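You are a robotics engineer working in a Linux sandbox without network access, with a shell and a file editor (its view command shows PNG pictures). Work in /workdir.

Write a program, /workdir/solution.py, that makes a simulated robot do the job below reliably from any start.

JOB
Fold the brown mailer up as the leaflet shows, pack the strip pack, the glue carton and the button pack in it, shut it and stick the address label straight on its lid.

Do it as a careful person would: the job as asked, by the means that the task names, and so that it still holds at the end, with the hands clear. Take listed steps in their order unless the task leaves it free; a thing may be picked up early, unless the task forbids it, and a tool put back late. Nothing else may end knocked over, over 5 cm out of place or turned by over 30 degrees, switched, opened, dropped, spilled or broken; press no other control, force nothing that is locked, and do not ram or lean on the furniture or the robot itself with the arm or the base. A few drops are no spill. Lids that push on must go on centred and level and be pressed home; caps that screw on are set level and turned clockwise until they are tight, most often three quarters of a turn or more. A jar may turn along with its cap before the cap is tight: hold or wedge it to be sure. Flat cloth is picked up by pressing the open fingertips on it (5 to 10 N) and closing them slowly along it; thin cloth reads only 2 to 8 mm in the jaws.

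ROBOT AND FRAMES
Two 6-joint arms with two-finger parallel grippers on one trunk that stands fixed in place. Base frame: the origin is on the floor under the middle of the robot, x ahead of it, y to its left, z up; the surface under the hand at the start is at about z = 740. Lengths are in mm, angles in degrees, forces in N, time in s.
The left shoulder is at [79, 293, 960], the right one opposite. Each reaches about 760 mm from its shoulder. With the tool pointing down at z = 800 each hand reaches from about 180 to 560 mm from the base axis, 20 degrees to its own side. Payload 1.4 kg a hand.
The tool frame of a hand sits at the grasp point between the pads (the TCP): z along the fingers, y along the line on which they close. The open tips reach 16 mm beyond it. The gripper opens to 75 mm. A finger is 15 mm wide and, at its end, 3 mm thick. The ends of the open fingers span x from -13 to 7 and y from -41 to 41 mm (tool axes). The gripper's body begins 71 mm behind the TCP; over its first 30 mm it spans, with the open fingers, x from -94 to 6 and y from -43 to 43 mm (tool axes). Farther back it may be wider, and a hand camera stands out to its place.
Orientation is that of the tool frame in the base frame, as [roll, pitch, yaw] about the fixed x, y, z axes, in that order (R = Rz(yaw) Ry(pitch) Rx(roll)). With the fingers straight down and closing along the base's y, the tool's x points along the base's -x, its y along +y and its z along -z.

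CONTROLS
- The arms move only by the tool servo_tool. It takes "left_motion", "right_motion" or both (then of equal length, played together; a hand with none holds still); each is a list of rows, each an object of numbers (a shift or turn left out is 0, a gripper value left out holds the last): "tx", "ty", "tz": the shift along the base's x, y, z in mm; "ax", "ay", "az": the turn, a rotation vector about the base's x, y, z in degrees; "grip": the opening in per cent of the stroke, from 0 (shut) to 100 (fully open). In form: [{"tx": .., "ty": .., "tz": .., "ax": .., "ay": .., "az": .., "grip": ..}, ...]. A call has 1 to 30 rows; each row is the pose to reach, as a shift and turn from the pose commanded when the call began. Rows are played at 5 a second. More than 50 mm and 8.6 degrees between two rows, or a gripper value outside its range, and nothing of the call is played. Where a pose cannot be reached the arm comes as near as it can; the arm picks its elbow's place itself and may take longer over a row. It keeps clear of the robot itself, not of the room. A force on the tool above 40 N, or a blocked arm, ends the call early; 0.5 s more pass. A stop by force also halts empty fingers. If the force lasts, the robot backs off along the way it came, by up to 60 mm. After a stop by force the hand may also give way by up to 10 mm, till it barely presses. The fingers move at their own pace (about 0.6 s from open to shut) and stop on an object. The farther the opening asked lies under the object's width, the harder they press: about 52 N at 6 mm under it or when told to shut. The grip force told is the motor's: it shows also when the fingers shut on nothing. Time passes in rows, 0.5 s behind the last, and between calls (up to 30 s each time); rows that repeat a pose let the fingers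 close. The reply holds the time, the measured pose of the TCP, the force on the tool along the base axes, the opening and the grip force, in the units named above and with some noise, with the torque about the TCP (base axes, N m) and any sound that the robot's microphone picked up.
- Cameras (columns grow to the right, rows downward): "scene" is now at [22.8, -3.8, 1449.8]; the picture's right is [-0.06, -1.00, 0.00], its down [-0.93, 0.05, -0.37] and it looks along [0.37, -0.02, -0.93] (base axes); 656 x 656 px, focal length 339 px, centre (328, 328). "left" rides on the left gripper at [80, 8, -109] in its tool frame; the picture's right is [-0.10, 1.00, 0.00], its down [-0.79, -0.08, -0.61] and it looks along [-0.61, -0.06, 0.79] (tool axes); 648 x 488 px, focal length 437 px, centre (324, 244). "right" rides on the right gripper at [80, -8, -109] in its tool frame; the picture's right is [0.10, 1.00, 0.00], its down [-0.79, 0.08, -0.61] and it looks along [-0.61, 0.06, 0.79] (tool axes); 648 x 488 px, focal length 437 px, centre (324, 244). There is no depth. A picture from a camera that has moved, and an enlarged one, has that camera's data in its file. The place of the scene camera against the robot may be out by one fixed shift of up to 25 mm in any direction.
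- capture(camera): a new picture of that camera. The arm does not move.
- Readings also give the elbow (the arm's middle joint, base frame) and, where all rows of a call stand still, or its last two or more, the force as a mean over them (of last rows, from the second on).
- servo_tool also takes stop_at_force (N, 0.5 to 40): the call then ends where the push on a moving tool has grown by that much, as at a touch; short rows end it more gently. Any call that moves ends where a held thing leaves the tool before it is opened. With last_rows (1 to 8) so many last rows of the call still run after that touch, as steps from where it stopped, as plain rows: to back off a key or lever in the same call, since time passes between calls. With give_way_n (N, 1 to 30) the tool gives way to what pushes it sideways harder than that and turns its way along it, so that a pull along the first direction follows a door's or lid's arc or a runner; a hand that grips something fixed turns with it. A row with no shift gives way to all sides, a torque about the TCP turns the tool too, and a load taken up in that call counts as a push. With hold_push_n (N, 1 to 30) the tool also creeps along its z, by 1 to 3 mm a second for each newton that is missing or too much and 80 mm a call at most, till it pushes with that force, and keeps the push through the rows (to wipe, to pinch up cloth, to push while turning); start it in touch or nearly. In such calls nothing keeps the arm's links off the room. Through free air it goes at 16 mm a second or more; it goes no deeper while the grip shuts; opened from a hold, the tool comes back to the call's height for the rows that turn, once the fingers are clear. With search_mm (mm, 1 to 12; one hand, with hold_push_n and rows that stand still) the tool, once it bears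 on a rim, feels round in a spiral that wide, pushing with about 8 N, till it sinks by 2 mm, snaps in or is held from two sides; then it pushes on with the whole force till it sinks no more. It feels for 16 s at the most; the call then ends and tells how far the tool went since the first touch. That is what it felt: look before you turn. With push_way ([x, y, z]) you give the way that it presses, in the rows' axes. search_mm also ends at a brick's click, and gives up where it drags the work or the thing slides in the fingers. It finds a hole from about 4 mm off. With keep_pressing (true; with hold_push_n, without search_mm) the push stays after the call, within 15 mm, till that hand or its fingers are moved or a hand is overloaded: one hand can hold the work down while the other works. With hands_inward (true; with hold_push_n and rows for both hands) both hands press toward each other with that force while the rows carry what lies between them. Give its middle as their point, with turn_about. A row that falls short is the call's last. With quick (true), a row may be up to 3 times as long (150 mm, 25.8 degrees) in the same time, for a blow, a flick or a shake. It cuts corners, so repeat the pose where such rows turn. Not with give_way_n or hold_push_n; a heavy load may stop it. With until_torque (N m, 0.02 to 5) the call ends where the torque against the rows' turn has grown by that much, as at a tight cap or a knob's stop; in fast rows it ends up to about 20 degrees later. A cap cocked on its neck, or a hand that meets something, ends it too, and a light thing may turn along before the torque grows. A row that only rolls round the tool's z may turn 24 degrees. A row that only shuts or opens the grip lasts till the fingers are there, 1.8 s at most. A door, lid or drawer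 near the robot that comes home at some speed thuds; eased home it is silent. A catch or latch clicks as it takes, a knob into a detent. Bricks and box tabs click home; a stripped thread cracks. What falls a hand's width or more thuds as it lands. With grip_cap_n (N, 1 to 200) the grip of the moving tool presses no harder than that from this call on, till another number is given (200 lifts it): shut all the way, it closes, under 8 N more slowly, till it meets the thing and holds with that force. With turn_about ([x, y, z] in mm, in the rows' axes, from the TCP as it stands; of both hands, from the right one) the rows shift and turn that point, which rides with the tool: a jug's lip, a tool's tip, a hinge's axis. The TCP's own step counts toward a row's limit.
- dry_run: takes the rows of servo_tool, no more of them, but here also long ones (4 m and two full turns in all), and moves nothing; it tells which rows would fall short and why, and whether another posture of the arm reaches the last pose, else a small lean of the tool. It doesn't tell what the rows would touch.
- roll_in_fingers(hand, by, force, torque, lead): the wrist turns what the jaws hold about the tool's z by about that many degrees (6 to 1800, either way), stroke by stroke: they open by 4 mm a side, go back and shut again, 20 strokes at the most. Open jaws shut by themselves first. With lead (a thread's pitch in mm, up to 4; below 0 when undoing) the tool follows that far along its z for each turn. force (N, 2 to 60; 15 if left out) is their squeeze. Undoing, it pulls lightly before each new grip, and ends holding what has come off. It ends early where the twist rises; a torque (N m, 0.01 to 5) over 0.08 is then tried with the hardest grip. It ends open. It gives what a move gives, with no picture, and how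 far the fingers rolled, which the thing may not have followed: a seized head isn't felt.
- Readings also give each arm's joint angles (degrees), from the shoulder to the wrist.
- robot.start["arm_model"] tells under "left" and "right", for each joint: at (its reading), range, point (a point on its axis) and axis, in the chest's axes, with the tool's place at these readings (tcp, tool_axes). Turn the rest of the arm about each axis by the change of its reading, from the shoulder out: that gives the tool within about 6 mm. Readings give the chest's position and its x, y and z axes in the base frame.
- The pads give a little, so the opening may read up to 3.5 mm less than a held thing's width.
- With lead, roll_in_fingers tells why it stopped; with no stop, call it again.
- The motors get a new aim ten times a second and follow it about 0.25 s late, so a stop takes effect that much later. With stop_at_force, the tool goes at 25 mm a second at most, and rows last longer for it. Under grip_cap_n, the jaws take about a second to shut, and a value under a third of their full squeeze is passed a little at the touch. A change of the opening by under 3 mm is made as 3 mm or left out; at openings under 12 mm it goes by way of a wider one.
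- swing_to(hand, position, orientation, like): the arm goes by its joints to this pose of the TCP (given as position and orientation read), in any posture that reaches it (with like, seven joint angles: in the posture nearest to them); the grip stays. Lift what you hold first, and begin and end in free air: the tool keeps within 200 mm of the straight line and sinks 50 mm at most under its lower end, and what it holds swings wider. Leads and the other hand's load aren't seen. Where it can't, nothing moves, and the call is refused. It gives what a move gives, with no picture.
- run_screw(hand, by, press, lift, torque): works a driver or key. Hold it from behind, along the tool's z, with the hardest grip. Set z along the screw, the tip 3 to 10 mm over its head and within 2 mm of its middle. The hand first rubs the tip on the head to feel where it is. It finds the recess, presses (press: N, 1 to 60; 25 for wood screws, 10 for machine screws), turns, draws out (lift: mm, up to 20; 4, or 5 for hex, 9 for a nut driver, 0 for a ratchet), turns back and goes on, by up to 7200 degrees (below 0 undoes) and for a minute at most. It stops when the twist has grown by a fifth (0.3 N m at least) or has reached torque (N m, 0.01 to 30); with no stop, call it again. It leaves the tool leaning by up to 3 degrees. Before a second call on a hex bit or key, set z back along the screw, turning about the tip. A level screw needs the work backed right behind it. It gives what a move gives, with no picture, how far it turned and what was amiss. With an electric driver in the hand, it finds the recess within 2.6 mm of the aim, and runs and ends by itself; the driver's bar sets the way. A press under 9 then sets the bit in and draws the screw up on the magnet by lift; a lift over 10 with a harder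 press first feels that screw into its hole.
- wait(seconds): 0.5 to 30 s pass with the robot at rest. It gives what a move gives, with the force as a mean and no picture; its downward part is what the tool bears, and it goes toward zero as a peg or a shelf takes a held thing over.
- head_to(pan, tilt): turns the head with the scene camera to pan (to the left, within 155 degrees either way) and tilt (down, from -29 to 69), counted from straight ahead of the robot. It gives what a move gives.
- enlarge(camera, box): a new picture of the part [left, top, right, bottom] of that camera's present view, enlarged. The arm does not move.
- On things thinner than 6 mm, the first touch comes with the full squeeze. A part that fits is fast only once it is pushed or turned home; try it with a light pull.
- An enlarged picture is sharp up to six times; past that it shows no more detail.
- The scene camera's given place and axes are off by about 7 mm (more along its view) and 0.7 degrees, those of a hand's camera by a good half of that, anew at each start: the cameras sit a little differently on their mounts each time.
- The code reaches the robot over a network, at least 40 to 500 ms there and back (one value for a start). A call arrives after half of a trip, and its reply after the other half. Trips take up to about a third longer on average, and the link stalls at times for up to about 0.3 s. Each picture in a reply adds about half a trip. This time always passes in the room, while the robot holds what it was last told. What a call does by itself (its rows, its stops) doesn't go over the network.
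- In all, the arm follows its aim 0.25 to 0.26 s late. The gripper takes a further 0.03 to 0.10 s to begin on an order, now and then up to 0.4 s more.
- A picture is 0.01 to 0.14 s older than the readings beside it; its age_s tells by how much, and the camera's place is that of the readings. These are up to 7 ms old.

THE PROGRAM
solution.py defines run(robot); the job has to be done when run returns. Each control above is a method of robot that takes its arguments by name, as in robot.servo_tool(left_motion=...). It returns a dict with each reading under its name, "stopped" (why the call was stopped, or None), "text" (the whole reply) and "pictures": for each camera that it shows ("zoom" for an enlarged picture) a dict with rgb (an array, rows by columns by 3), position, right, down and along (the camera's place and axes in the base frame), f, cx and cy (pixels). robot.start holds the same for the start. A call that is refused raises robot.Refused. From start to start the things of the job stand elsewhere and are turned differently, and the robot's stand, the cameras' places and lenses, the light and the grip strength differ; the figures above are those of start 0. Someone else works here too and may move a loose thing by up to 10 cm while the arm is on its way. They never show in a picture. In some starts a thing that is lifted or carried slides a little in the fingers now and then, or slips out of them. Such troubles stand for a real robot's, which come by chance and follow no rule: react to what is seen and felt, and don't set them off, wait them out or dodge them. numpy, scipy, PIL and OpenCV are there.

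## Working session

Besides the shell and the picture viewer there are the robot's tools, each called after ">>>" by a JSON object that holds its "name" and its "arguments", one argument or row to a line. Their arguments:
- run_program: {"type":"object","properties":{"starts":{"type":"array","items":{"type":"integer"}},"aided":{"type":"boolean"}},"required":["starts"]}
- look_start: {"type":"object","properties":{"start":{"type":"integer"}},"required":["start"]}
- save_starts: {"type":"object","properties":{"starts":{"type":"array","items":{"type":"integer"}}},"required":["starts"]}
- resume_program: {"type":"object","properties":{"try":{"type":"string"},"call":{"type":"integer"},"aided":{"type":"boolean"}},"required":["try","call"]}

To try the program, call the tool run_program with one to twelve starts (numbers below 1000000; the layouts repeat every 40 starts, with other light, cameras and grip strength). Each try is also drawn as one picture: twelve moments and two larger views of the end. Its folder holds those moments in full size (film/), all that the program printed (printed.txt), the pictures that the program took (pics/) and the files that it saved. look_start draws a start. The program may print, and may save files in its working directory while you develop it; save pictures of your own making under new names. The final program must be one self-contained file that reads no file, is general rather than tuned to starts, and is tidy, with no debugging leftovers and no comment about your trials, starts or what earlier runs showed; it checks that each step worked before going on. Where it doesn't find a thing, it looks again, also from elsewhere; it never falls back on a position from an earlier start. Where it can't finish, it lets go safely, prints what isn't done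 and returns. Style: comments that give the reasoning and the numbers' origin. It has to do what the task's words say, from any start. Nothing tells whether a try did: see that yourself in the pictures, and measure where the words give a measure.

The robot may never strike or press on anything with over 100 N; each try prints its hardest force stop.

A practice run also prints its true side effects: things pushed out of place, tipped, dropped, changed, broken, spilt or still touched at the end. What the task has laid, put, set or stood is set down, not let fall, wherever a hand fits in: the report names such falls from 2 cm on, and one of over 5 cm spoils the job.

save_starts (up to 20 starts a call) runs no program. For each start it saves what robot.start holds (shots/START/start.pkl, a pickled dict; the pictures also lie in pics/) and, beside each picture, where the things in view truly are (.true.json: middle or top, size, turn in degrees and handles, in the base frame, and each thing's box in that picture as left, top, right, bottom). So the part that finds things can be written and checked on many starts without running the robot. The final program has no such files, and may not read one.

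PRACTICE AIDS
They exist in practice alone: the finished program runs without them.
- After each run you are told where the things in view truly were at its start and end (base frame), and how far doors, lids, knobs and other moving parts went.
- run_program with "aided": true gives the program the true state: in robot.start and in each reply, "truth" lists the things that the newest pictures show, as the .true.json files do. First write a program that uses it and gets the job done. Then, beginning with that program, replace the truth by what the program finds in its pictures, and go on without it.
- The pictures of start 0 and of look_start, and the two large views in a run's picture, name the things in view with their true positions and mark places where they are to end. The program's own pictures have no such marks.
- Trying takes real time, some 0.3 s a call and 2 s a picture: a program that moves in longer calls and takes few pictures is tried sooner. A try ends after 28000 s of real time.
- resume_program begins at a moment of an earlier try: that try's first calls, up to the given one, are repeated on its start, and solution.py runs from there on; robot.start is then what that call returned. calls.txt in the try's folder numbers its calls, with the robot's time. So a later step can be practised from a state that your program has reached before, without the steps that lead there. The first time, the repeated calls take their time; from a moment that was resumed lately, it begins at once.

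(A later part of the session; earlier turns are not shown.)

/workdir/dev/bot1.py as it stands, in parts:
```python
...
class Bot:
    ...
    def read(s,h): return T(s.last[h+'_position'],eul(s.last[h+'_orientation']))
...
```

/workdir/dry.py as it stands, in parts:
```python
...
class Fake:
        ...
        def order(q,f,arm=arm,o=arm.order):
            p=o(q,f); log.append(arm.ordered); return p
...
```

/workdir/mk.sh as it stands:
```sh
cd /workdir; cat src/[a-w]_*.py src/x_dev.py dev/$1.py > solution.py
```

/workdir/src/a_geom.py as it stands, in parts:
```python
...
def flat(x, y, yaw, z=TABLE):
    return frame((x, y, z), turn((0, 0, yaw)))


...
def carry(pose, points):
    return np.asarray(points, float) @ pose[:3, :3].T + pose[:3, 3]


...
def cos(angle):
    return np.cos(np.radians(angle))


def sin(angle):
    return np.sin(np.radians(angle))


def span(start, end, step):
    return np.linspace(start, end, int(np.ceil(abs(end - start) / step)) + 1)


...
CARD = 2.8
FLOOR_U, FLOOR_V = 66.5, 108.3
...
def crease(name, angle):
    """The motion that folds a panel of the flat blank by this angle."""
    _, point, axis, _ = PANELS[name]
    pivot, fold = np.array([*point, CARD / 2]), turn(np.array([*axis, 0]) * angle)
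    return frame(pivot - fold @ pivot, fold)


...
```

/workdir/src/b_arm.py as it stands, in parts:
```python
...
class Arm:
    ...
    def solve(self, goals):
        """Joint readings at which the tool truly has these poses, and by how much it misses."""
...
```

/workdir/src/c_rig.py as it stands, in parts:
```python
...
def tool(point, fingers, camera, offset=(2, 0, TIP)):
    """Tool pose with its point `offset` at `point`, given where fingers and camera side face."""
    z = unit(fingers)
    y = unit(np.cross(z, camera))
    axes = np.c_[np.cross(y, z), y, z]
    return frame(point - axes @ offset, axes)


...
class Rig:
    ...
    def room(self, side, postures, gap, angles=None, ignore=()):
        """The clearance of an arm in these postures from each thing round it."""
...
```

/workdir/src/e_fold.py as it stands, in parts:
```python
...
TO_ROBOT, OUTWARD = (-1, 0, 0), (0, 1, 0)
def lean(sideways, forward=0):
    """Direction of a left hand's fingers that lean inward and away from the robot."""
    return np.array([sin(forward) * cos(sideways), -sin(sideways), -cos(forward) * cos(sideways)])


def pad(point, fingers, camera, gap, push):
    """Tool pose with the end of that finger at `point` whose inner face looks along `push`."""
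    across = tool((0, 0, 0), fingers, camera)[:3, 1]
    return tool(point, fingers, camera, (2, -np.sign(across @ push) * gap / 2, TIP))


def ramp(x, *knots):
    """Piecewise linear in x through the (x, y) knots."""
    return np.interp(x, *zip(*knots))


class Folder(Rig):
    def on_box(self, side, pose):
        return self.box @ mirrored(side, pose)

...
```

```bash
cd /workdir && cat src/b_arm.py src/c_rig.py
```

```text
# ---------------------------------------------------------------- one arm

JOINTS = [0, 1, 3, 4, 5, 6]     # the third of the seven readings is no joint
TIP = 16.0                      # the fingertips lie this far beyond the TCP
# Friction makes each joint trail its command by this much (measured in free moves).
LAG = np.array([0.38, 1.4, 1.05, 1.15, 1.1, 0.95])
# N m per radian with which the joints pull toward their command.
STIFFNESS = np.array([80, 80, 80, 10, 10, 10.0])


def hand_balls(gap):
    """Balls (x, y, z, radius) in the tool frame that cover the gripper and its camera."""
    balls = [(x, y, -63, 14) for x in (-82, -57, -31, -6) for y in (-32, -11, 11, 32)]
    balls += [(-44, 0, -95, 32), (-44, 0, -125, 32), (-80, 0, -90, 20), (-44, 0, -166, 40),
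              (80, 0, -115, 20), (45, 0, -115, 9), (15, 0, -115, 9)]
    # A finger is a wedge: straight on the camera's side, sloping at 45 degrees on the other.
    for z, back, thick, count in ((14, -4, 2.5, 2), (6, -12, 4, 2), (-4, -22, 7, 3),
                                  (-14, -33, 12, 3), (-26, -48, 17, 3), (-41, -85, 24, 4)):
        balls += [(x, side * (gap + thick) / 2, z, thick / 2) for side in (1, -1)
                  for x in np.linspace(back + thick / 2, 7 - thick / 2, count)]
    return np.array(balls, float)


class Arm:
    """Kinematics of one arm, for many postures at once, as it is read and as it truly stands."""

    def __init__(self, side, start):
        self.name = 'left' if side == LEFT else 'right'
        model, chest = start['arm_model'][self.name], np.array(start['chest position'])
        self.zero = np.array(model['at'])[JOINTS]
        self.limits = np.array(model['range'])[JOINTS].T
        self.points = np.array(model['point'])[JOINTS] + chest
        self.axes = np.array([unit(model['axis'][j]) for j in JOINTS])
        self.home = frame(model['tcp'] + chest, turn(turn_vector(np.array(model['tool_axes']).T)))
        # Rows: joint offsets, sag per N m of weight, shift and tilt of the arm's foot.
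        self.error = np.zeros((3, 6))
        self.gap = start[self.name + '_finger_gap']
        self.resync(start)

    def joints(self, reading):
        return np.array(reading[self.name + '_joint angles'])[JOINTS]

    def resync(self, reading):
        """Take the command to be where the arm stands."""
        self.aim = self.ordered = self.joints(reading)
        self.drag = np.zeros(6)
        self.command = self.nominal(self.aim)[0][0]

    def nominal(self, q):
        """Tool poses, joint points and joint axes by the robot's own model."""
        q = np.atleast_2d(q)
        spin, shift = np.tile(np.eye(3), (len(q), 1, 1)), np.zeros((len(q), 3))
        points, axes = [], []
        for point, axis, angle in zip(self.points, self.axes, (q - self.zero).T):
            points.append(spin @ point + shift)
            axes.append(spin @ axis)
            skew = np.cross(np.eye(3), axis)
            spin = spin @ (np.eye(3) + sin(angle)[:, None, None] * skew
                           + (1 - cos(angle))[:, None, None] * (skew @ skew))
            shift = points[-1] - spin @ point
        poses = np.tile(np.eye(4), (len(q), 1, 1))
        poses[:, :3, :3], poses[:, :3, 3] = spin, shift
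        return poses @ self.home, np.stack(points, 1), np.stack(axes, 1)

    def true(self, q, error=None):
        """The same with the calibrated errors."""
        offset, sag, foot = self.error if error is None else error
        poses, points, axes = self.nominal(q)
        # Rough masses (kg) of the links beyond each joint: only the load's shape matters.
        centres = [points[:, 1:3].mean(1), points[:, 2:4].mean(1), points[:, 4], points[:, 5],
                   (poses @ [-35, 0, -100, 1])[:, :3]]
        weight = np.zeros((len(poses), 6))
        for last, (mass, centre) in enumerate(zip((1.2, 0.9, 0.45, 0.4, 0.75), centres), 2):
            lever = np.cross(axes[:, :last], centre[:, None] - points[:, :last])
            weight[:, :last] -= 9.81e-3 * mass * lever[..., 2]
        poses, points, axes = self.nominal(q + offset + sag * weight)
        base = frame(self.points[0] + foot[:3], turn(foot[3:])) @ frame(-self.points[0])
        return base @ poses, carry(base, points), axes @ base[:3, :3].T

    def solve(self, goals):
        """Joint readings at which the tool truly has these poses, and by how much it misses."""
        goals = np.array(goals)
        out = goals[:, :2, 3] - self.points[0, :2]
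        q = np.tile([0, 35, 90, 50, 90, 0.0], (len(goals), 1))
        q[:, 0] = -np.degrees(np.arctan2(out[:, 1], out[:, 0]))
        for _ in range(30):
            poses, points, axes = self.true(q)
            twist = turn_vector(goals[:, :3, :3] @ poses[:, :3, :3].transpose(0, 2, 1))
            # A degree of twist counts like 3 mm.
            miss = np.hstack([goals[:, :3, 3] - poses[:, :3, 3], 3 * twist])
            if np.abs(miss).max() < 0.05:
                break
            slope = np.concatenate([np.radians(np.cross(axes, poses[:, None, :3, 3] - points)),
                                    3 * axes], 2)
            step = np.linalg.solve(slope @ slope.transpose(0, 2, 1) + 0.02 * np.eye(6),
                                   slope @ miss[..., None])[..., 0]
            step /= np.maximum(1, np.abs(step).max(1, keepdims=True) / 25)
            q = np.clip(q + step, self.limits[0] + 3, self.limits[1] - 3)
        return q, norm(miss, axis=1)

    def pose(self):
        """Where the tool is meant to stand now."""
        return self.true(self.aim)[0][0]

    def balls(self, q, gap):
        """Centres (postures, balls, 3) and radii of balls round hand, wrist and both long links."""
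        poses, points, _ = self.true(q)
        hand = hand_balls(gap)
        links = [points[:, j] + share * (points[:, j - 1] - points[:, j])
                 for j in (3, 2) for share in (0, 0.2, 0.4, 0.6, 0.8)]
        centres = hand[:, :3] @ poses[:, :3, :3].transpose(0, 2, 1) + poses[:, None, :3, 3]
        centres = np.concatenate([centres, np.stack([points[:, 4], *links], 1)], 1)
        return centres, np.r_[hand[:, 3], 38, [45] * len(links)]

    def order(self, q, force):
        """The pose to command so that the joints come to q and the fingertips push with force."""
        # A joint that has moved 0.1 degrees one way is sliding that way against its friction.
        self.drag = np.clip(self.drag + (q - self.aim) / 0.1, -1, 1)
        self.aim = q
        (pose,), (points,), (axes,) = self.nominal(q)
        torque = np.cross(axes, carry(pose, (0, 0, TIP)) - points) @ force / 1000
        self.ordered = np.clip(q + LAG * self.drag + np.degrees(torque / STIFFNESS),
                               self.limits[0] + 0.3, self.limits[1] - 0.3)
        return self.nominal(self.ordered)[0][0]

    def row(self, pose, gap):
        """The row of servo_tool that commands this pose."""
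        change = np.r_[pose[:3, 3] - self.command[:3, 3],
                       turn_vector(pose[:3, :3] @ self.command[:3, :3].T)]
        row = dict(zip(('tx', 'ty', 'tz', 'ax', 'ay', 'az'), change.tolist()))
        if gap is not None:
            row['grip'] = float(np.clip(gap / 0.75, 0, 100))
        return row


# ---------------------------------------------------------------- moving both arms

def tool(point, fingers, camera, offset=(2, 0, TIP)):
    """Tool pose with its point `offset` at `point`, given where fingers and camera side face."""
    z = unit(fingers)
    y = unit(np.cross(z, camera))
    axes = np.c_[np.cross(y, z), y, z]
    return frame(point - axes @ offset, axes)


def mirrored(side, pose):
    """Poses are written for the left hand; this gives the same for either."""
    flip = np.diag([1, side, 1, 1])
    return flip @ pose @ flip


def raised(pose, height):
    return frame((0, 0, height)) @ pose


def backed(pose, distance):
    return pose @ frame((0, 0, -distance))


class Rig:
    """The two arms, what is known to stand round them, and the ways to move them."""

    def __init__(self, robot):
        self.robot, self.reading = robot, robot.start
        self.arms = {side: Arm(side, robot.start) for side in (LEFT, RIGHT)}
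        self.box = None         # the mailer's pose
        self.angles = {}        # and the angles of its creases
        self.obstacles = {}     # name: (pose, outline, height)

    def actual(self, side):
        arm = self.arms[side]
        return arm.true(arm.joints(self.reading))[0][0]

    def play(self, sides, postures, gap=None, force=(0, 0, 0)):
        """Take one arm, or a pair, through these postures; gap and force may change by row."""
        if np.isscalar(sides):
            sides, postures = [sides], [postures]
        arms, count = [self.arms[side] for side in sides], len(postures[0])
        rows, last = [], [arm.command for arm in arms]
        for k, push in enumerate(np.broadcast_to(force, (count, 3))):
            poses = [arm.order(q[k], push) for arm, q in zip(arms, postures)]
            # servo_tool allows 50 mm and 8.6 degrees a row.
            parts = max(rows_needed(a, b, 49, 8.4) for a, b in zip(last, poses))
            width = None if gap is None else np.broadcast_to(gap, count)[k]
            rows += [([blend(a, b, (n + 1) / parts) for a, b in zip(last, poses)], width)
                     for n in range(parts)]
            last = poses
        for first in range(0, len(rows), 30):
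            batch = rows[first:first + 30]
            self.reading = self.robot.servo_tool(**{
                arm.name + '_motion': [arm.row(poses[n], width) for poses, width in batch]
                for n, arm in enumerate(arms)})
            for arm, pose in zip(arms, batch[-1][0]):
                arm.command, arm.gap = pose, arm.gap if gap is None else batch[-1][1]
            if self.reading['stopped'] or 'short by' in self.reading['text']:
                for arm in arms:
                    arm.resync(self.reading)
                raise Failed('an arm was stopped on its way')

    def follow(self, side, poses, gap=None, force=(0, 0, 0)):
        postures, miss = self.arms[side].solve(poses)
        if miss.max() > 2:
            raise Failed(f'the {self.arms[side].name} arm cannot reach its work')
        self.play(side, postures, gap, force)

    def line(self, side, goal, step=15, gap=None, force=(0, 0, 0)):
        """Straight to the goal, step mm a row."""
        start = self.arms[side].pose()
        count = rows_needed(start, goal, step, 6)
        self.follow(side, [blend(start, goal, (k + 1) / count) for k in range(count)], gap, force)

    def stay(self, side, gap=None, force=(0, 0, 0), rows=2):
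        self.play(side, [self.arms[side].aim] * rows, gap, force)

    def room(self, side, postures, gap, angles=None, ignore=()):
        """The clearance of an arm in these postures from each thing round it."""
        centres, radii = self.arms[side].balls(postures, gap)
        other = self.arms[-side]
        (theirs,), their_radii = other.balls(other.aim, other.gap)
        big, their_big = radii > 8, their_radii > 8
        apart = norm(centres[:, big, None] - theirs[their_big], axis=3) - their_radii[their_big]
        # The plate that carries the arms reaches to x = 160, at z = 875 to 895.
        plate = np.hypot(np.maximum(centres[..., 0] - 160, 0),
                         np.maximum(np.abs(centres[..., 2] - 885) - 10, 0))
        gaps = {'arm': apart.min(2) - radii[big], 'plate': (plate - radii)[:, :-5],
                'table': centres[..., 2] - radii - TABLE}
        slabs = dict(self.obstacles)
        if self.box is not None:
            for name, pose in panel_frames(self.box, {**self.angles, **(angles or {})}).items():
                slabs[name] = (pose, PANELS[name][3], CARD)
        for name, slab in slabs.items():
            gaps[name] = slab_distance(*slab, centres) - radii
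        return {name: gap.min(1) for name, gap in gaps.items() if name not in ignore}

    def parked(self, side):
        """Beside the mailer and high enough to pass over feeder, packs and side walls."""
        return mirrored(side, tool((290, 390, TABLE + 190), (0, 0, -1), (-1, 0, 0)))

    def travel(self, side, goal, gap):
        """Through free air to the goal, by the route that keeps best clear of everything."""
        arm, best = self.arms[side], (-np.inf, None)
        start, width = arm.pose(), max(gap, arm.gap)
        ways = [(0, 0, 0), (0, 0, 50), (0, 0, 110), (-50, 0, 80), (0, side * 70, 60),
                (-60, side * 110, 110)]
        poses = [frame(way) @ end for end in (start, goal) for way in ways]
        stops, miss = arm.solve(poses + [self.parked(side)])
        if miss[len(ways)] > 2:
            raise Failed(f'the {arm.name} arm cannot reach its work')
        stops[0] = arm.aim
        routes = [[0, k, *via, k + len(ways), len(ways)] for via in ([], [-1]) for k in range(len(ways))]
        for route in routes:
            path = [arm.aim]
            for q in stops[route[1:]]:
                path += list(np.linspace(path[-1], q, int(np.ceil(np.abs(q - path[-1]).max() / 5)) + 1)[1:])
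            clear = np.min(list(self.room(side, path, width).values()), 0)
            # The arm cuts corners, so 30 mm are asked for, but less near the route's ends.
            tips = arm.true(path)[0][:, :3, 3]
            wanted = np.minimum(30, np.minimum(clear[0] + norm(tips - tips[0], axis=1) / 4,
                                               clear[-1] + norm(tips - tips[-1], axis=1) / 4))
            score = (clear - wanted).min() - len(path) / 10
            if score > best[0]:
                best = (score, path, clear)
            if (clear - wanted).min() > -1:
                break
        if best[2].min() < min(0, best[2][0], best[2][-1]) - 1:
            raise Failed(f'the {arm.name} arm has no free way')
        self.play(side, best[1], gap)

    def park(self, *sides):
        for side in sides:
            self.travel(side, self.parked(side), self.arms[side].gap)
```

```bash
cd /workdir && cat src/e_fold.py src/x_dev.py dev/f1.py dry.py smoke.py
```

```text
# ---------------------------------------------------------------- folding

TO_ROBOT, OUTWARD = (-1, 0, 0), (0, 1, 0)


def lean(sideways, forward=0):
    """Direction of a left hand's fingers that lean inward and away from the robot."""
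    return np.array([sin(forward) * cos(sideways), -sin(sideways), -cos(forward) * cos(sideways)])


def pad(point, fingers, camera, gap, push):
    """Tool pose with the end of that finger at `point` whose inner face looks along `push`."""
    across = tool((0, 0, 0), fingers, camera)[:3, 1]
    return tool(point, fingers, camera, (2, -np.sign(across @ push) * gap / 2, TIP))


def ramp(x, *knots):
    """Piecewise linear in x through the (x, y) knots."""
    return np.interp(x, *zip(*knots))


class Folder(Rig):

    def on_box(self, side, pose):
        return self.box @ mirrored(side, pose)

    def stroke(self, side, poses, gap=None, force=(0, 0, 0)):
        """Follow poses and forces that are written for the left hand in the mailer's frame."""
        force = np.array(force) * [1, side, 1] @ self.box[:3, :3].T
        self.follow(side, [self.on_box(side, pose) for pose in poses], gap, force)

    def slide(self, side, goal, step=5, gap=None, force=(0, 0, 0)):
        force = np.array(force) * [1, side, 1] @ self.box[:3, :3].T
        self.line(side, self.on_box(side, goal), step, gap, force)

    def reach(self, side, goal, gap):
        self.travel(side, self.on_box(side, goal), gap)

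    def hold(self, side, u, v, fingers, camera=TO_ROBOT, force=20, gap=0, above=25):
        """Press the card on the table with the fingertips."""
        spot = tool((u, v, CARD), fingers, camera)
        self.reach(side, raised(spot, above), gap)
        self.slide(side, spot, 8)
        self.stay(side, force=(0, 0, -force))

    def let_go(self, side):
        self.stay(side, rows=1)
        self.line(side, raised(self.arms[side].pose(), 30), 10)

    def rub_front(self, side, v, hinge, push, lift, angle, aim=0, tilt=8, follow=0):
        """Rub the blank's front edge up with a finger's pad, round the crease at u = hinge."""
        radius, gap = hinge + 139, 60

        def at(a, out=0, up=0):
            point = (hinge - radius * cos(a) - out, v, radius * sin(a) + up)
            return pad(point, lean(0.5 * a, tilt - follow * a), OUTWARD, gap, (1, 0, 0))

        self.reach(side, at(0, 10, 25), gap)
        self.slide(side, at(0, 8), 6)
        self.stay(side, force=(0, 0, -2), rows=1)
        self.stroke(side, [at(0, 0, -1)] * 3, force=[(push * k / 3, 0, -2) for k in (1, 2, 3)]); tell(self,'push',side,(2,35,16))
        arc = span(0, angle, 250 / radius)[1:]
        for part in np.array_split(arc, 3):
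            along, across = np.c_[cos(part), 0 * part - aim, -sin(part)], np.c_[sin(part), 0 * part, cos(part)]
            self.stroke(side, [at(a) for a in part],
                        force=push * along + lift * np.minimum(part / 12, 1)[:, None] * across); tell(self,'up %d'%part[-1],side,(2,35,16))
        return at

    def crease_back(self, s, **k):
        self.hold(-s, 108, 35, lean(30, 10), (-0.3, 1, 0), 25); tell(self,'hold',-s)
        at = self.rub_front(s, 55, FLOOR_U, 9, 1.5, 48, 0.2, **k)
        back = span(48, 20, 3)
        self.stroke(s, [at(a) for a in back], force=[(3 * cos(a), 0, -3 * sin(a)) for a in back]); tell(self,'eased')
        self.slide(s, at(20, 15), 8); tell(self,'off')
        self.let_go(-s); tell(self,'free')

    def raise_lid(self, s):
        """Slip one finger under a wing and roll the hand with the lid until the wall is past upright."""
        def fork(a, out=0, drop=0, gap=60):
            slope = ramp(a, (13, 25), (50, 15), (90, 5), (120, 0), (140, -15))
            t = ramp(a, (20, 10), (90, -28))
            fingers = (sin(t) * cos(slope), -cos(t) * cos(slope), -sin(slope))
            grip = pad((205, 112, -drop), fingers, TO_ROBOT, gap, (0, 0, 1))
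            return crease('back', a) @ backed(grip, out)

        def behind(a, out=0, drop=0):
            point = carry(crease('back', a), (160, 85 + out, -drop))
            return tool(point, lean(ramp(a, (100, 55), (150, 25)), 4), TO_ROBOT, (7, 0, TIP))

        self.hold(-s, -35, 0, lean(10, 15), (-0.3, 1, 0), 27, above=60); tell(self,'hold',-s)
        self.angles['back'] = 13
        self.reach(s, fork(13, 80, 27), 60)
        self.slide(s, fork(13, 0, 27), 8); tell(self,'under',s)
        arc = span(13, 98, 4)
        self.stroke(s, [fork(a) for a in arc], force=[(-1.5 * sin(a), 0, 1.5 * cos(a)) for a in arc]); tell(self,'up',s)
        gaps = [48, 36, 24, 12, 0, 0]
        self.stroke(s, [fork(98, gap=max(gap, CARD)) for gap in gaps], gaps); tell(self,'pinched %.1f'%self.reading['left_finger_gap'],s)
        self.angles['back'] = 98
        self.let_go(-s); tell(self,'free',s)
        self.reach(-s, behind(140, 110, 30), 0)
        for part in np.array_split(span(98, 140, 3), 3):
            self.stroke(s, [fork(a, gap=CARD) for a in part], force=(0, 0, -3)); tell(self,'up %d'%part[-1],s)
        self.angles['back'] = 135
        self.slide(-s, behind(140, 0, 30), 12)
        self.slide(-s, behind(140), 6, force=(0, 0, -3)); tell(self,'taken',-s)
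        self.stay(s, gap=30, rows=3); tell(self,'opened',s)
        self.slide(s, fork(140, 75, 13, 30), 12); tell(self,'out',s)
        for part in np.array_split(span(140, 176, 4), 2):
            self.stroke(-s, [behind(a) for a in part], force=(0, 0, -3)); tell(self,'up %d'%part[-1],-s)
        self.stay(-s, force=(0, 0, -8), rows=10); tell(self,'flat',-s)
        for part in np.array_split(span(172, 78, 5), 3):
            self.stroke(-s, [behind(a) for a in part]); tell(self,'up %d'%part[-1],-s)
        self.slide(-s, behind(78, 85), 15); tell(self,'out')
        self.angles['back'] = 90

    def drag(self, goal, spots):
        """Slide the mailer to a new pose under the fingertips of both hands."""
        sides, press = (LEFT, RIGHT), 4
        for side in sides:
            self.hold(side, *spots[side], lean(5), (-1, 0.6, 0), press)
        grips = [inv(self.box) @ self.arms[side].pose() for side in sides]
        before = [carry(self.actual(side), (2, 0, TIP)) for side in sides]
        wanted = carry(goal @ inv(self.box), before)
        count = rows_needed(self.box, goal, 8, 2.5)
        paths = [[blend(self.box, goal, (k + 1) / count) @ grip for k in range(count)] for grip in grips]
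        for _ in range(3):
            self.play(sides, [self.arms[side].solve(path)[0] for side, path in zip(sides, paths)],
                      force=(0, 0, -press))
            # The soft joints trail behind by what the table's friction takes: ask for the rest.
            rest = (wanted - [carry(self.actual(side), (2, 0, TIP)) for side in sides]) * [1, 1, 0]; tell(self,'drag'+str(rest[:,:2].ravel()))
            if np.abs(rest).max() < 2.5:
                break
            paths = [[frame(shift) @ path[-1]] * 2 for shift, path in zip(rest, paths)]
        self.box = goal
        self.play(sides, [self.arms[side].solve([raised(goal @ grip, z) for z in (0, 10, 20, 30)])[0]
                          for side, grip in zip(sides, grips)])

    def fold_front(self, s):
        self.hold(-s, 25, 35, lean(25, 12), (-0.3, 1, 0), 25); tell(self,'hold',-s)
        at = self.rub_front(s, 50, -FLOOR_U, 9, 3.6, 42, 0.2, follow=0.6)
        back = span(42, 14, 4)
        self.stroke(s, [at(a) for a in back], force=[(3 * cos(a), 0, -3 * sin(a)) for a in back]); tell(self,'eased')
        self.slide(s, at(14, 12), 8); tell(self,'off')

        def push(a, out=0):
            radius = ramp(a, (0, 73), (30, 70), (70, 56))
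            low = ramp(a, (0, 0), (70, 0))
            point = carry(crease('front', a), (-FLOOR_U - radius - out, 55, 0))
            point[2] = ramp(a, (10, 3), (70, point[2])) if a < 70 else point[2]
            return pad(point, lean(ramp(a, (30, 10), (110, 28)), 10), OUTWARD, 30, (1, 0, 0))
        self.slide(s, push(12, 10), gap=30)
        for part in np.array_split(span(12, 156, 4), 6):
            self.stroke(s, [push(a) for a in part], force=[(ramp(a, (10, 0), (25, 7), (70, 4.5), (110, 4), (150, 2)), 0, ramp(a, (10, 0), (25, 2), (90, 0), (150, -7))) for a in part]); tell(self,'up %d'%part[-1],s)
        self.stay(s, force=(2, 0, -8), rows=10); tell(self,'flat',s)
        self.stroke(s, [push(a) for a in span(150, 72, 6)]); tell(self,'back',s)
        self.line(s, raised(self.arms[s].pose(), 40)); self.angles['front'] = 88
        self.let_go(-s); tell(self,'free')


# ================= development hooks (not part of the final program)
import pickle, os, re
JOB=[None]
np.set_printoptions(precision=1,suppress=True,linewidth=200)
PAR36={1:np.array([[0.065, 0.147, 0.899, -2.134, -0.046, 0.711], [0.0, 0.037, -0.141, 0.491, 0.371, -0.122], [-7.065, -0.327, -1.522, 0.269, -0.996, -0.007]]),-1:np.array([[0.434, -1.282, 1.656, 4.505, 1.618, -2.029], [0.0, 0.075, -0.082, 0.601, 0.841, 0.019], [22.886, 4.805, -7.865, -0.238, -0.792, 0.048]])}
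TN={'front wall':'front','back wall':'back','lid':'lid','tuck flap':'tuck'}
for _s,_n in ((1,'left'),(-1,'right')):
    for _a,_b in (('front ear','front ear'),('back ear','back ear'),('lid wing','wing'),('outer wall','outer'),('wall top','top'),('inner wall','inner')): TN[_n+' '+_a]=(_b,_s)
def short(k): return k if isinstance(k,str) else 'LR'[k[1]<0]+''.join(w[:1 if ' ' in k[0] else 3] for w in k[0].split())
def truth_state(truth):
    d={t['name'].replace('brown mailer','').strip():t for t in truth or []}; ang={TN[k]:t['now'] for k,t in d.items() if k in TN}
    A=[];B=[]
    if '' in d: A.append((0,0)); B.append(d['']['centre'][:2])
    for k,t in d.items():
        if k in TN and PANELS[TN[k]][0]=='floor': A.append(PANELS[TN[k]][1]); B.append(t['pivot'][:2])
    if len(A)<2: return None,ang,d
    A=np.array(A,float)@[1,1j]; B=np.array(B,float)@[1,1j]; r=np.sum((B-B.mean())*np.conj(A-A.mean())); r/=abs(r); c=B.mean()-r*A.mean()
    return flat(c.real,c.imag,np.degrees(np.angle(r))),ang,d
def tell(job,label='',side=None,off=(2,0,16)):
    JOB[0]=job
    if type(job.robot).__name__=='Fake': return
    M,ang,d=truth_state(job.reading.get('truth')); last=job.__dict__.setdefault('told',{}); s=''
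    if side: s=str(job.box[:3,:3].T@(carry(job.actual(side),off)-carry(job.arms[side].pose(),off)))
    if M is not None:
        p=np.r_[M[:2,3],yaw_of(M),d.get('',{}).get('tilt',0)]
        if np.abs(p-last.get('p',1e3)).max()>1: s+=' box'+str(p); last['p']=p
    for k,a in ang.items():
        if abs(a-last.get(k,0))>1.5: s+=' %s=%.0f'%(short(k),a); last[k]=a
    print('%.0f'%job.reading['t'],label,s)
def truth_look(job,snap=True):
    if type(job.robot).__name__=='Fake': return
    if snap: job.reading=dict(job.reading,truth=job.robot.capture(camera='scene')['truth'])
    M,ang,d=truth_state(job.reading['truth']); job.angles.update(ang)
    if M is not None: job.box=M
    if 'brown mailer' not in str(job.reading['truth']): print('no truth')
def checkpoint(job,name):
    if type(job.robot).__name__=='Fake': print('--',name); return
    JOB[0]=job; st={k:v for k,v in job.__dict__.items() if k not in('robot','reading')}
    pickle.dump(st,open('cp_%s.pkl'%name,'wb')); print('== cp',name,job.reading['t'])
def restore(cls,robot,run,name):
    job=cls.__new__(cls); job.__dict__.update(pickle.load(open(f'/workdir/runs/{run}/cp_{name}.pkl','rb'))); job.robot=robot; job.reading=robot.start; JOB[0]=job; return job
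import sys as _sys
for _c in [v for v in list(globals().values()) if isinstance(v,type) and v.__module__==__name__]:
    _c.__module__='sol'
_m=type(_sys)('sol'); _m.__dict__.update(globals()); _sys.modules['sol']=_m
def run(robot):
    import traceback
    try: trial(robot)
    except Exception as e:
        print('FAILED',repr(e),[f.lineno for f in traceback.extract_tb(e.__traceback__)][1:])
        if 'stopped' in repr(e): print(JOB[0].reading['stopped'],[l for l in JOB[0].reading['text'].split('\n') if not re.match(r'(left|right)_(pos|ori|ft|el|gr|fin)|chest|head|t:',l)])
def trial(robot):
    job=restore(Folder,robot,'030_start36','back'); job.box=flat(342.8,-9.9,-2.6)
    job.drag(flat(410,10,0),{1:(-20,190),-1:(-20,190)}); truth_look(job,False); checkpoint(job,'dragged')
    job.fold_front(1); job.park(1,-1); truth_look(job); tell(job,'end'); checkpoint(job,'front')
import os,sys; os.chdir('/workdir')
exec(open('solution.py').read())
class Fake:
    fake=1
    def __init__(s): s.start=pickle.load(open('shots/36/start.pkl','rb'))
    def servo_tool(s,**k): return dict(s.start,stopped=None,text='')
    def wait(s,**k): return s.start
def watch(job,limit=8):
    play=job.play; log=[]
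    for arm in job.arms.values():
        def order(q,f,arm=arm,o=arm.order):
            p=o(q,f); log.append(arm.ordered); return p
        arm.order=order
    def where(): return ([0]+[f.lineno for f in __import__('traceback').extract_stack() if f.name not in('follow','line','slide','stroke','<module>','hold','let_go','where','play2','stay','travel','reach','park')])[-1]
    def play2(side,q,gap=None,force=(0,0,0),miss=None):
        if not np.isscalar(side): return play(side,q,gap,force)
        q=np.array(q); A=job.arms[side]; B=job.arms[-side]; g=A.gap if gap is None else np.max(gap); del log[:]
        play(side,q,gap,force); c=np.array(log)
        r=job.room(side,q,g); aim=B.aim; B.aim=B.ordered; rc=job.room(side,c,g); B.aim=aim
        r['ARM']=rc['arm']; r['PLATE']=rc['plate']; L=A.limits; m=np.minimum(c-L[0],L[1]-c)
        w={short(k):'%d@%d'%(v.min(),v.argmin()) for k,v in r.items() if v.min()<(30 if str(k).lower() in('arm','plate') else limit) and (k in SHOW or k in('ARM','PLATE'))}
        bad=miss is not None and miss.max()>2
        if bad or m.min()<4 or w: print(where(),'LR'[side<0],len(q),'MISS %.0f@%d'%(miss.max(),miss.argmax()) if bad else '','J%d=%.0f@%d'%(m.min(0).argmin()+1,m.min(),m.min(1).argmin()) if m.min()<4 else '',w)
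    def follow(side,poses,gap=None,force=(0,0,0)):
        q,miss=job.arms[side].solve(poses); play2(side,q,gap,force,miss)
    job.follow=follow; job.play=play2
SHOW=['arm','plate']
def draw(job,size=330):
    out=[]; M=job.box; balls=[(a.balls(a.aim,a.gap)[0][0],a.balls(a.aim,a.gap)[1]) for a in job.arms.values()]
    for ax,sg in (((1,0),(-1,-1)),((0,2),(1,-1)),((1,2),(-1,-1))):
        im=np.full((size,size,3),255,'u1'); c=M[:3,3]+[20,0,150]; k=size/560
        pr=lambda P:((np.asarray(P)-c)[...,ax]*sg*k+size/2)
        for col,(C,r) in zip([(200,60,60),(60,60,200)],balls):
            for p,rr in zip(pr(C),r): cv2.circle(im,tuple((p*8).astype(int).tolist()),int(rr*k*8),col,1,cv2.LINE_AA,3)
        for n,F in panel_frames(M,job.angles).items():
            P=PANELS[n][3]; cv2.polylines(im,[(pr(carry(F,np.c_[P,np.full(len(P),1.4)]))*8).astype('i4')],True,(0,110,0),1,cv2.LINE_AA,3)
        out.append(im)
    return np.hstack(out)
def fake(x=365,y=-1,psi=6.8,cls=None):
    job=(cls or Folder)(Fake()); job.box=flat(x,y,psi); watch(job); job.park(1,-1); return job

def near(job,side,limit=25,**angles):
    a={TNI.get(k,k):v for k,v in angles.items()}; A=job.arms[side]
    return {short(k):int(v[0]) for k,v in job.room(side,[A.aim],A.gap,a).items() if v[0]<limit and k not in('table','floor')}
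TNI={short(k):k for k in PANELS}
exec(open('/workdir/dry.py').read())
SHOW+=sys.argv[1:]
_restore=restore
def restore(cls,robot,run,name):
    job=_restore(cls,robot,run,name); watch(job); return job
def Folder2(r,F=Folder):
    job=F(r); job.box=flat(365,-1,6.8); watch(job); return job
if 'restore(' not in open('solution.py').read().split('def trial')[-1]: Folder=Folder2
trial(Fake())
```

```bash
cd /workdir && ls runs v | head -120 && ls runs/030_start36 runs/030_start36/film && cat runs/030_start36/printed.txt && cat film.py side.py lay.py && python3 lay.py
```

```text
runs:
003_start0
004_start0
005_start36
006_start36
007_start36
008_start36
009_start36
010_start36
011_start36
012_start36
013_start36
014_start36
015_start36
016_start36
017_start36
018_start36
019_start36
020_start36
021_start36
022_start36
023_start36
024_start36
025_start36
026_start36
027_start36
028_start36
029_start36
030_start36

v:
a.png
cal36.pkl
m.png
m1.png
par36.pkl
rect.png
runs/030_start36:
calls.txt
cp_back.pkl
film
film.png
pics
printed.txt
solution.py

runs/030_start36/film:
00_87s.png
01_87s.png
02_94s.png
03_100s.png
04_108s.png
05_120s.png
06_129s.png
07_136s.png
08_145s.png
09_154s.png
10_158s.png
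11_158s.png
96 hold [-13.4  -3.8  -9.7] box[365.2  -0.4   6.6   0. ]
103 under [-0.3  0.6  1.3]
108 up [-6.1  3.7 -5.8] Lwin=5 back=97 lid=5
110 pinched 2.2 [ 2.   3.1 -1.4] back=94
113 free [ 2.   3.1 -1.2] box[364.   -1.6   6.4   0. ]
122 up 110 [ 0.8  3.6 -0.4] box[361.   -1.3   6.9   0. ] Lwin=2 Rout=0
124 up 125 [0.9 3.5 1.7] Lwin=-3
126 up 140 [2.9 0.1 2.1] box[361.3  -6.    4.    0. ] Lwin=-14 Lout=-0
130 taken [ 2.  -5.3 -7.1] Rbe=-4 back=137 Lbe=-4
132 opened [-2.5  3.7 -6.2] box[355.9  -8.    1.6   0. ] Lwin=0 Rbe=-1 back=134 Lbe=-1 lid=3
134 out [5.  0.5 2.1]
136 up 156 [7.7 6.9 5.2] box[354.3  -7.9   0.9   0. ] Rbe=-4 back=139
138 up 176 [12.9 21.1 29.3] back=144 Rbe=-14
140 flat [ 9.1 21.6 23.2] Rbe=-30 back=149
143 up 142 [ 3.3 -1.1 -0.5] box[350.2  -8.8  -0.1   0. ] Rbe=-13 back=127
145 up 107 [ 0.1 -2.  -2.2] box[342.8  -9.9  -2.6   0. ] lid=1 back=86
147 up 78 [-1.1 -1.5  0.5]
149 out 
158 end 
== cp back 157.8
import sys,glob
from PIL import Image
run=sorted(glob.glob('runs/%s*'%sys.argv[1]))[-1]; fs=sorted(glob.glob(run+'/film/*')); idx=[int(a) for a in sys.argv[2:]] or range(len(fs))
ims=[Image.open(fs[i]).convert('RGB').crop((210,50,430,270)).resize((330,330),Image.LANCZOS) for i in idx]
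n=min(4,len(ims)); W=Image.new('RGB',(330*n,330*((len(ims)+n-1)//n)))
for k,i in enumerate(ims): W.paste(i,(k%n*330,k//n*330))
W.save('v/m.png'); print([fs[i].split('/')[-1] for i in idx])
import sys
from PIL import Image
out=sys.argv[1]; n=int(sys.argv[2]); sc=float(sys.argv[3]); ims=[Image.open(f).convert('RGB') for f in sys.argv[4:]]
ims=[i.resize((int(i.width*sc),int(i.height*sc)),Image.LANCZOS) for i in ims]
w=max(i.width for i in ims);h=max(i.height for i in ims)
W=Image.new('RGB',(w*n,h*((len(ims)+n-1)//n)))
for k,i in enumerate(ims): W.paste(i,(k%n*w,k//n*h))
W.save(out)
import json,glob,sys
sys.path.insert(0,'dev')
from kin import *
def lay(s):
    d={}
    for f in glob.glob(f'shots/{s}/pics/*.true.json'):
        for t in json.load(open(f))['things']: d[t['name']]=t
    return d
if __name__=='__main__':
  for s in range(40):
    d=lay(s); m=d.get('brown mailer'); g=d.get('glue carton'); f=d.get('label feeder')
    F=lambda t,o=0: '   -   -   -' if t is None else '%4d%5d%5d'%(t['centre'][0],t['centre'][1],t['yaw']+o)
    print('%2d'%s,F(m,90),'|',F(g),'|',F(f), end='\n' if s%2 else '  ||  ')
 0  429 -120  -13 |  505  335  -36 |  463 -451  -96  ||   1  455  -73  -81 |  606  297  127 |  441 -507 -107
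 2  448  100  -80 |  368  445   11 |  402 -356  -85  ||   3  364  138  -23 |  484  472   79 |    -   -   -
 4  318  147    4 |  585  443   94 |    -   -   -  ||   5  323   39    1 |  401  442   14 |    -   -   -
 6  314  -32  -26 |  437  376 -160 |    -   -   -  ||   7  317    0  -16 |  617  340  -53 |    -   -   -
 8  343  -75    2 |  404  369  122 |    -   -   -  ||   9  381   70   -3 |  568  505  -18 |  493 -286  -66
10  304  -31  -30 |  424  349  119 |    -   -   -  ||  11  383  -22   11 |  456  385  -32 |  457 -403  -83
12  317  111   13 |  564  506  109 |    -   -   -  ||  13  408   42   16 |  438  406   59 |    -   -   -
14  325  203  -19 |  544  539  -29 |    -   -   -  ||  15  333   54   -9 |  605  324  -63 |    -   -   -
16  405  161  -12 |  662  498    5 |  492 -264  -77  ||  17  402    5  -18 |  621  377   -2 |    -   -   -
18  401   38  -85 |  600  336  118 |    -   -   -  ||  19  367   18   19 |  611  413  134 |  396 -359  -81
20  341   57   31 |  593  433 -104 |    -   -   -  ||  21  340   14    5 |  584  378  -83 |    -   -   -
22  411  -56  -12 |  624  310  -21 |    -   -   -  ||  23  341  -64    8 |  617  332  158 |    -   -   -
24  413  212   -2 |  648  549   14 |    -   -   -  ||  25  358  -11   20 |  521  343   20 |  455 -463  -75
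26  402  -27    8 |  443  433  -48 |  480 -359  -56  ||  27  329  -50   16 |  519  390  128 |    -   -   -
28  346   84   18 |  387  511  -54 |    -   -   -  ||  29  366   72  -17 |  484  472  142 |  456 -291  -97
30  302  -17  -16 |  589  327 -103 |    -   -   -  ||  31  373  -41    6 |  490  441  125 |    -   -   -
32  417  -39   31 |  475  337  -98 |    -   -   -  ||  33  343   22  -10 |  477  483  113 |    -   -   -
34  305  181   -2 |  522  520  -13 |    -   -   -  ||  35  391   54  -14 |  448  474  128 |  506 -314  -85
36  365   -1    7 |  542  343  -90 |  406 -338  -82  ||  37  417  116    0 |  643  444  179 |    -   -   -
38  421  -47    7 |  685  271  -39 |    -   -   -  ||  39  330  -62   15 |  577  266   86 |    -   -   -
```

View /workdir/start0/pics/000_scene.png

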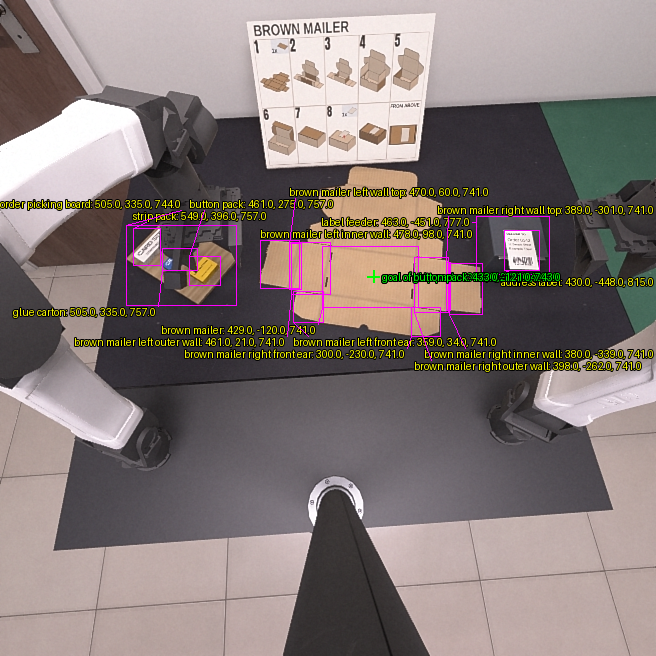

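```bash
cd /workdir
cat > t2.py <<'E'
exec(open('/workdir/dry.py').read())
import itertools
job=Folder(Fake()); job.box=flat(410,10,0); job.angles={'back':86}
def cmd(side,poses,forces):
    A=job.arms[side]; q,miss=A.solve([job.on_box(side,p) for p in poses]); out=[]
    for qq,f in zip(q,np.broadcast_to(forces,(len(q),3))):
        A.order(qq,np.array(f)*[1,side,1]); out.append(A.ordered)
    return q,np.array(out),miss.max()
def at(a,v,ls,follow=.6,cam=OUTWARD):
    point=(-66.5-72.5*cos(a),v,72.5*sin(a)); return pad(point,lean(ls*a,8-follow*a),cam,40,(1,0,0))
res=[]
arc=span(0,38,8)
for v,ls in itertools.product((40,55),(.5,.9)):
    q,c,m=cmd(1,[at(a,v,ls) for a in arc],[(9*cos(a)+3.6*sin(a),-1.8,-9*sin(a)+3.6*cos(a)) for a in arc])
    for u,hv,sl,fl,cx in itertools.product((10,25,40),(25,40),(20,30),(0,6,12),(-.3,0,.2)):
        hq,hc,hm=cmd(-1,[tool((u,hv,CARD),lean(sl,fl),(cx,1,0))],(0,0,-25))
        B=job.arms[-1]; B.gap=0; B.aim=hq[0]; r=job.room(-1,hq,0); lid=min(r[k][0] for k in('back','lid','tuck',('wing',1),('wing',-1)))
        a1=job.room(1,q,40)['arm'].min(); B.aim=hc[0]; a2=job.room(1,c,40)['arm'].min()
        res.append((min(lid-5,a1-10,a2-30),v,ls,u,hv,sl,fl,cx,lid,a1,a2,m,hm))
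res.sort(reverse=True)
for r in res[:14]: print(np.array(r))
E
sh mk.sh f1; python3 t2.py
```

```text
[-11.4  55.    0.9  25.   40.   30.   12.   -0.3  -1.4  30.6  18.6   0.    0. ]
[-11.6  55.    0.9  10.   40.   30.    6.   -0.3   1.8  27.5  18.4   0.    0. ]
[-17.1  55.    0.9  40.   40.   30.    6.    0.  -12.1  31.5  15.4   0.    0. ]
[-17.3  55.    0.9  40.   40.   30.   12.    0.    0.3  24.1  12.7   0.    0. ]
[-18.2  55.    0.9  25.   25.   30.    6.   -0.3 -13.2  35.   16.2   0.    0. ]
[-18.2  55.    0.9  25.   40.   30.    6.   -0.3 -13.2  40.5  24.6   0.    0. ]
[-18.2  55.    0.5  25.   40.   30.    6.   -0.3 -13.2  32.   18.7   0.    0. ]
[-18.2  40.    0.9  25.   40.   30.    6.   -0.3 -13.2  35.   15.7   0.    0. ]
[-19.   55.    0.9  40.   40.   30.   12.   -0.3 -14.   44.   26.6   0.    0. ]
[-19.   55.    0.9  40.   25.   30.   12.   -0.3 -14.   38.8  15.7   0.    0. ]
[-19.   55.    0.5  40.   40.   30.   12.   -0.3 -14.   35.8  15.8   0.    0. ]
[-19.   40.    0.9  40.   40.   30.   12.   -0.3 -14.   38.8  15.    0.    0. ]
[-19.3  55.    0.5  40.   40.   30.    6.    0.  -12.1  21.2  10.7   0.    0. ]
[-19.5  40.    0.5  40.   40.   30.   12.   -0.3 -14.   35.9  10.5   0.    0. ]
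```

```bash
cd /workdir
cat > t2.py <<'E'
exec(open('/workdir/dry.py').read())
import itertools
job=Folder(Fake()); job.box=flat(410,10,0); job.angles={'back':86}
def cmd(side,poses,forces):
    A=job.arms[side]; q,miss=A.solve([job.on_box(side,p) for p in poses]); out=[]
    for qq,f in zip(q,np.broadcast_to(forces,(len(q),3))):
        A.order(qq,np.array(f)*[1,side,1]); out.append(A.ordered)
    return q,np.array(out),miss.max()
def push(a,v,ls,fl):
    radius = ramp(a, (0, 73), (30, 70), (70, 56))
    point = carry(crease('front', a), (-FLOOR_U - radius, v, 0))
    return pad(point, lean(ramp(a, (30, 10), (110, ls)), fl), OUTWARD, 30, (1, 0, 0))
res=[]
arc=span(20,150,13)
for v,ls,pl in itertools.product((45,60),(28,38),(10,20)):
    q,c,m=cmd(1,[push(a,v,ls,pl) for a in arc],[(ramp(a, (10, 0), (25, 7), (70, 7), (110, 6), (150, 2)), 0, ramp(a, (10, 0), (25, 2), (90, 0), (150, -7))) for a in arc])
    for u,hv,sl,fl,cx in itertools.product((25,40),(40,55),(20,30),(12,20),(-.6,-.3,0,.2)):
        hq,hc,hm=cmd(-1,[tool((u,hv,CARD),lean(sl,fl),(cx,1,0))],(0,0,-25))
        B=job.arms[-1]; B.gap=0; B.aim=hq[0]; r=job.room(-1,hq,0); lid=min(r[k][0] for k in('back','lid','tuck',('wing',1),('wing',-1)))
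        a1=job.room(1,q,30)['arm'].min(); B.aim=hc[0]; a2=job.room(1,c,30)['arm'].min()
        res.append((min(lid-5,a1-10,a2-30),v,ls,pl,u,hv,sl,fl,cx,lid,a1,a2,m,hm))
res.sort(reverse=True)
for r in res[:10]: print(np.array(r))
print()
for r in [r for r in res if r[1]+r[5]<=100][:8]: print(np.array(r))
E
python3 t2.py
```

```text
[21.3 60.  38.  20.  25.  55.  30.  20.   0.  26.3 35.7 53.8  0.   0. ]
[21.1 60.  38.  20.  25.  55.  30.  20.   0.2 29.7 31.1 54.3  0.   0. ]
[18.9 60.  38.  10.  25.  55.  30.  20.   0.2 29.7 28.9 49.9  0.   0. ]
[17.5 60.  38.  10.  25.  55.  30.  20.   0.  26.3 31.9 47.5  0.   0. ]
[13.6 60.  38.  20.  25.  55.  30.  12.   0.2 18.6 34.7 53.6  0.   0. ]
[13.6 60.  38.  10.  25.  55.  30.  12.   0.2 18.6 29.3 49.1  0.   0. ]
[12.  60.  38.  20.  25.  40.  30.  20.   0.  26.3 22.  42.2  0.   0. ]
[11.4 45.  38.  20.  25.  55.  30.  20.   0.  26.3 22.  41.4  0.   0. ]
[10.4 60.  38.  20.  25.  40.  30.  12.   0.2 18.6 21.7 40.4  0.   0. ]
[10.3 60.  38.  20.  25.  40.  30.  12.   0.  15.3 22.1 41.5  0.   0. ]

[12.  60.  38.  20.  25.  40.  30.  20.   0.  26.3 22.  42.2  0.   0. ]
[11.4 45.  38.  20.  25.  55.  30.  20.   0.  26.3 22.  41.4  0.   0. ]
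[10.4 60.  38.  20.  25.  40.  30.  12.   0.2 18.6 21.7 40.4  0.   0. ]
[10.3 60.  38.  20.  25.  40.  30.  12.   0.  15.3 22.1 41.5  0.   0. ]
[10.3 45.  38.  20.  25.  55.  30.  12.   0.  15.3 22.1 41.7  0.   0. ]
[ 9.8 60.  38.  20.  40.  40.  30.  20.   0.2 14.8 23.1 43.7  0.   0. ]
[ 9.8 45.  38.  20.  40.  55.  30.  20.   0.2 14.8 23.1 42.4  0.   0. ]
[ 9.7 45.  38.  20.  25.  55.  30.  12.   0.2 18.6 21.7 39.7  0.   0. ]
```

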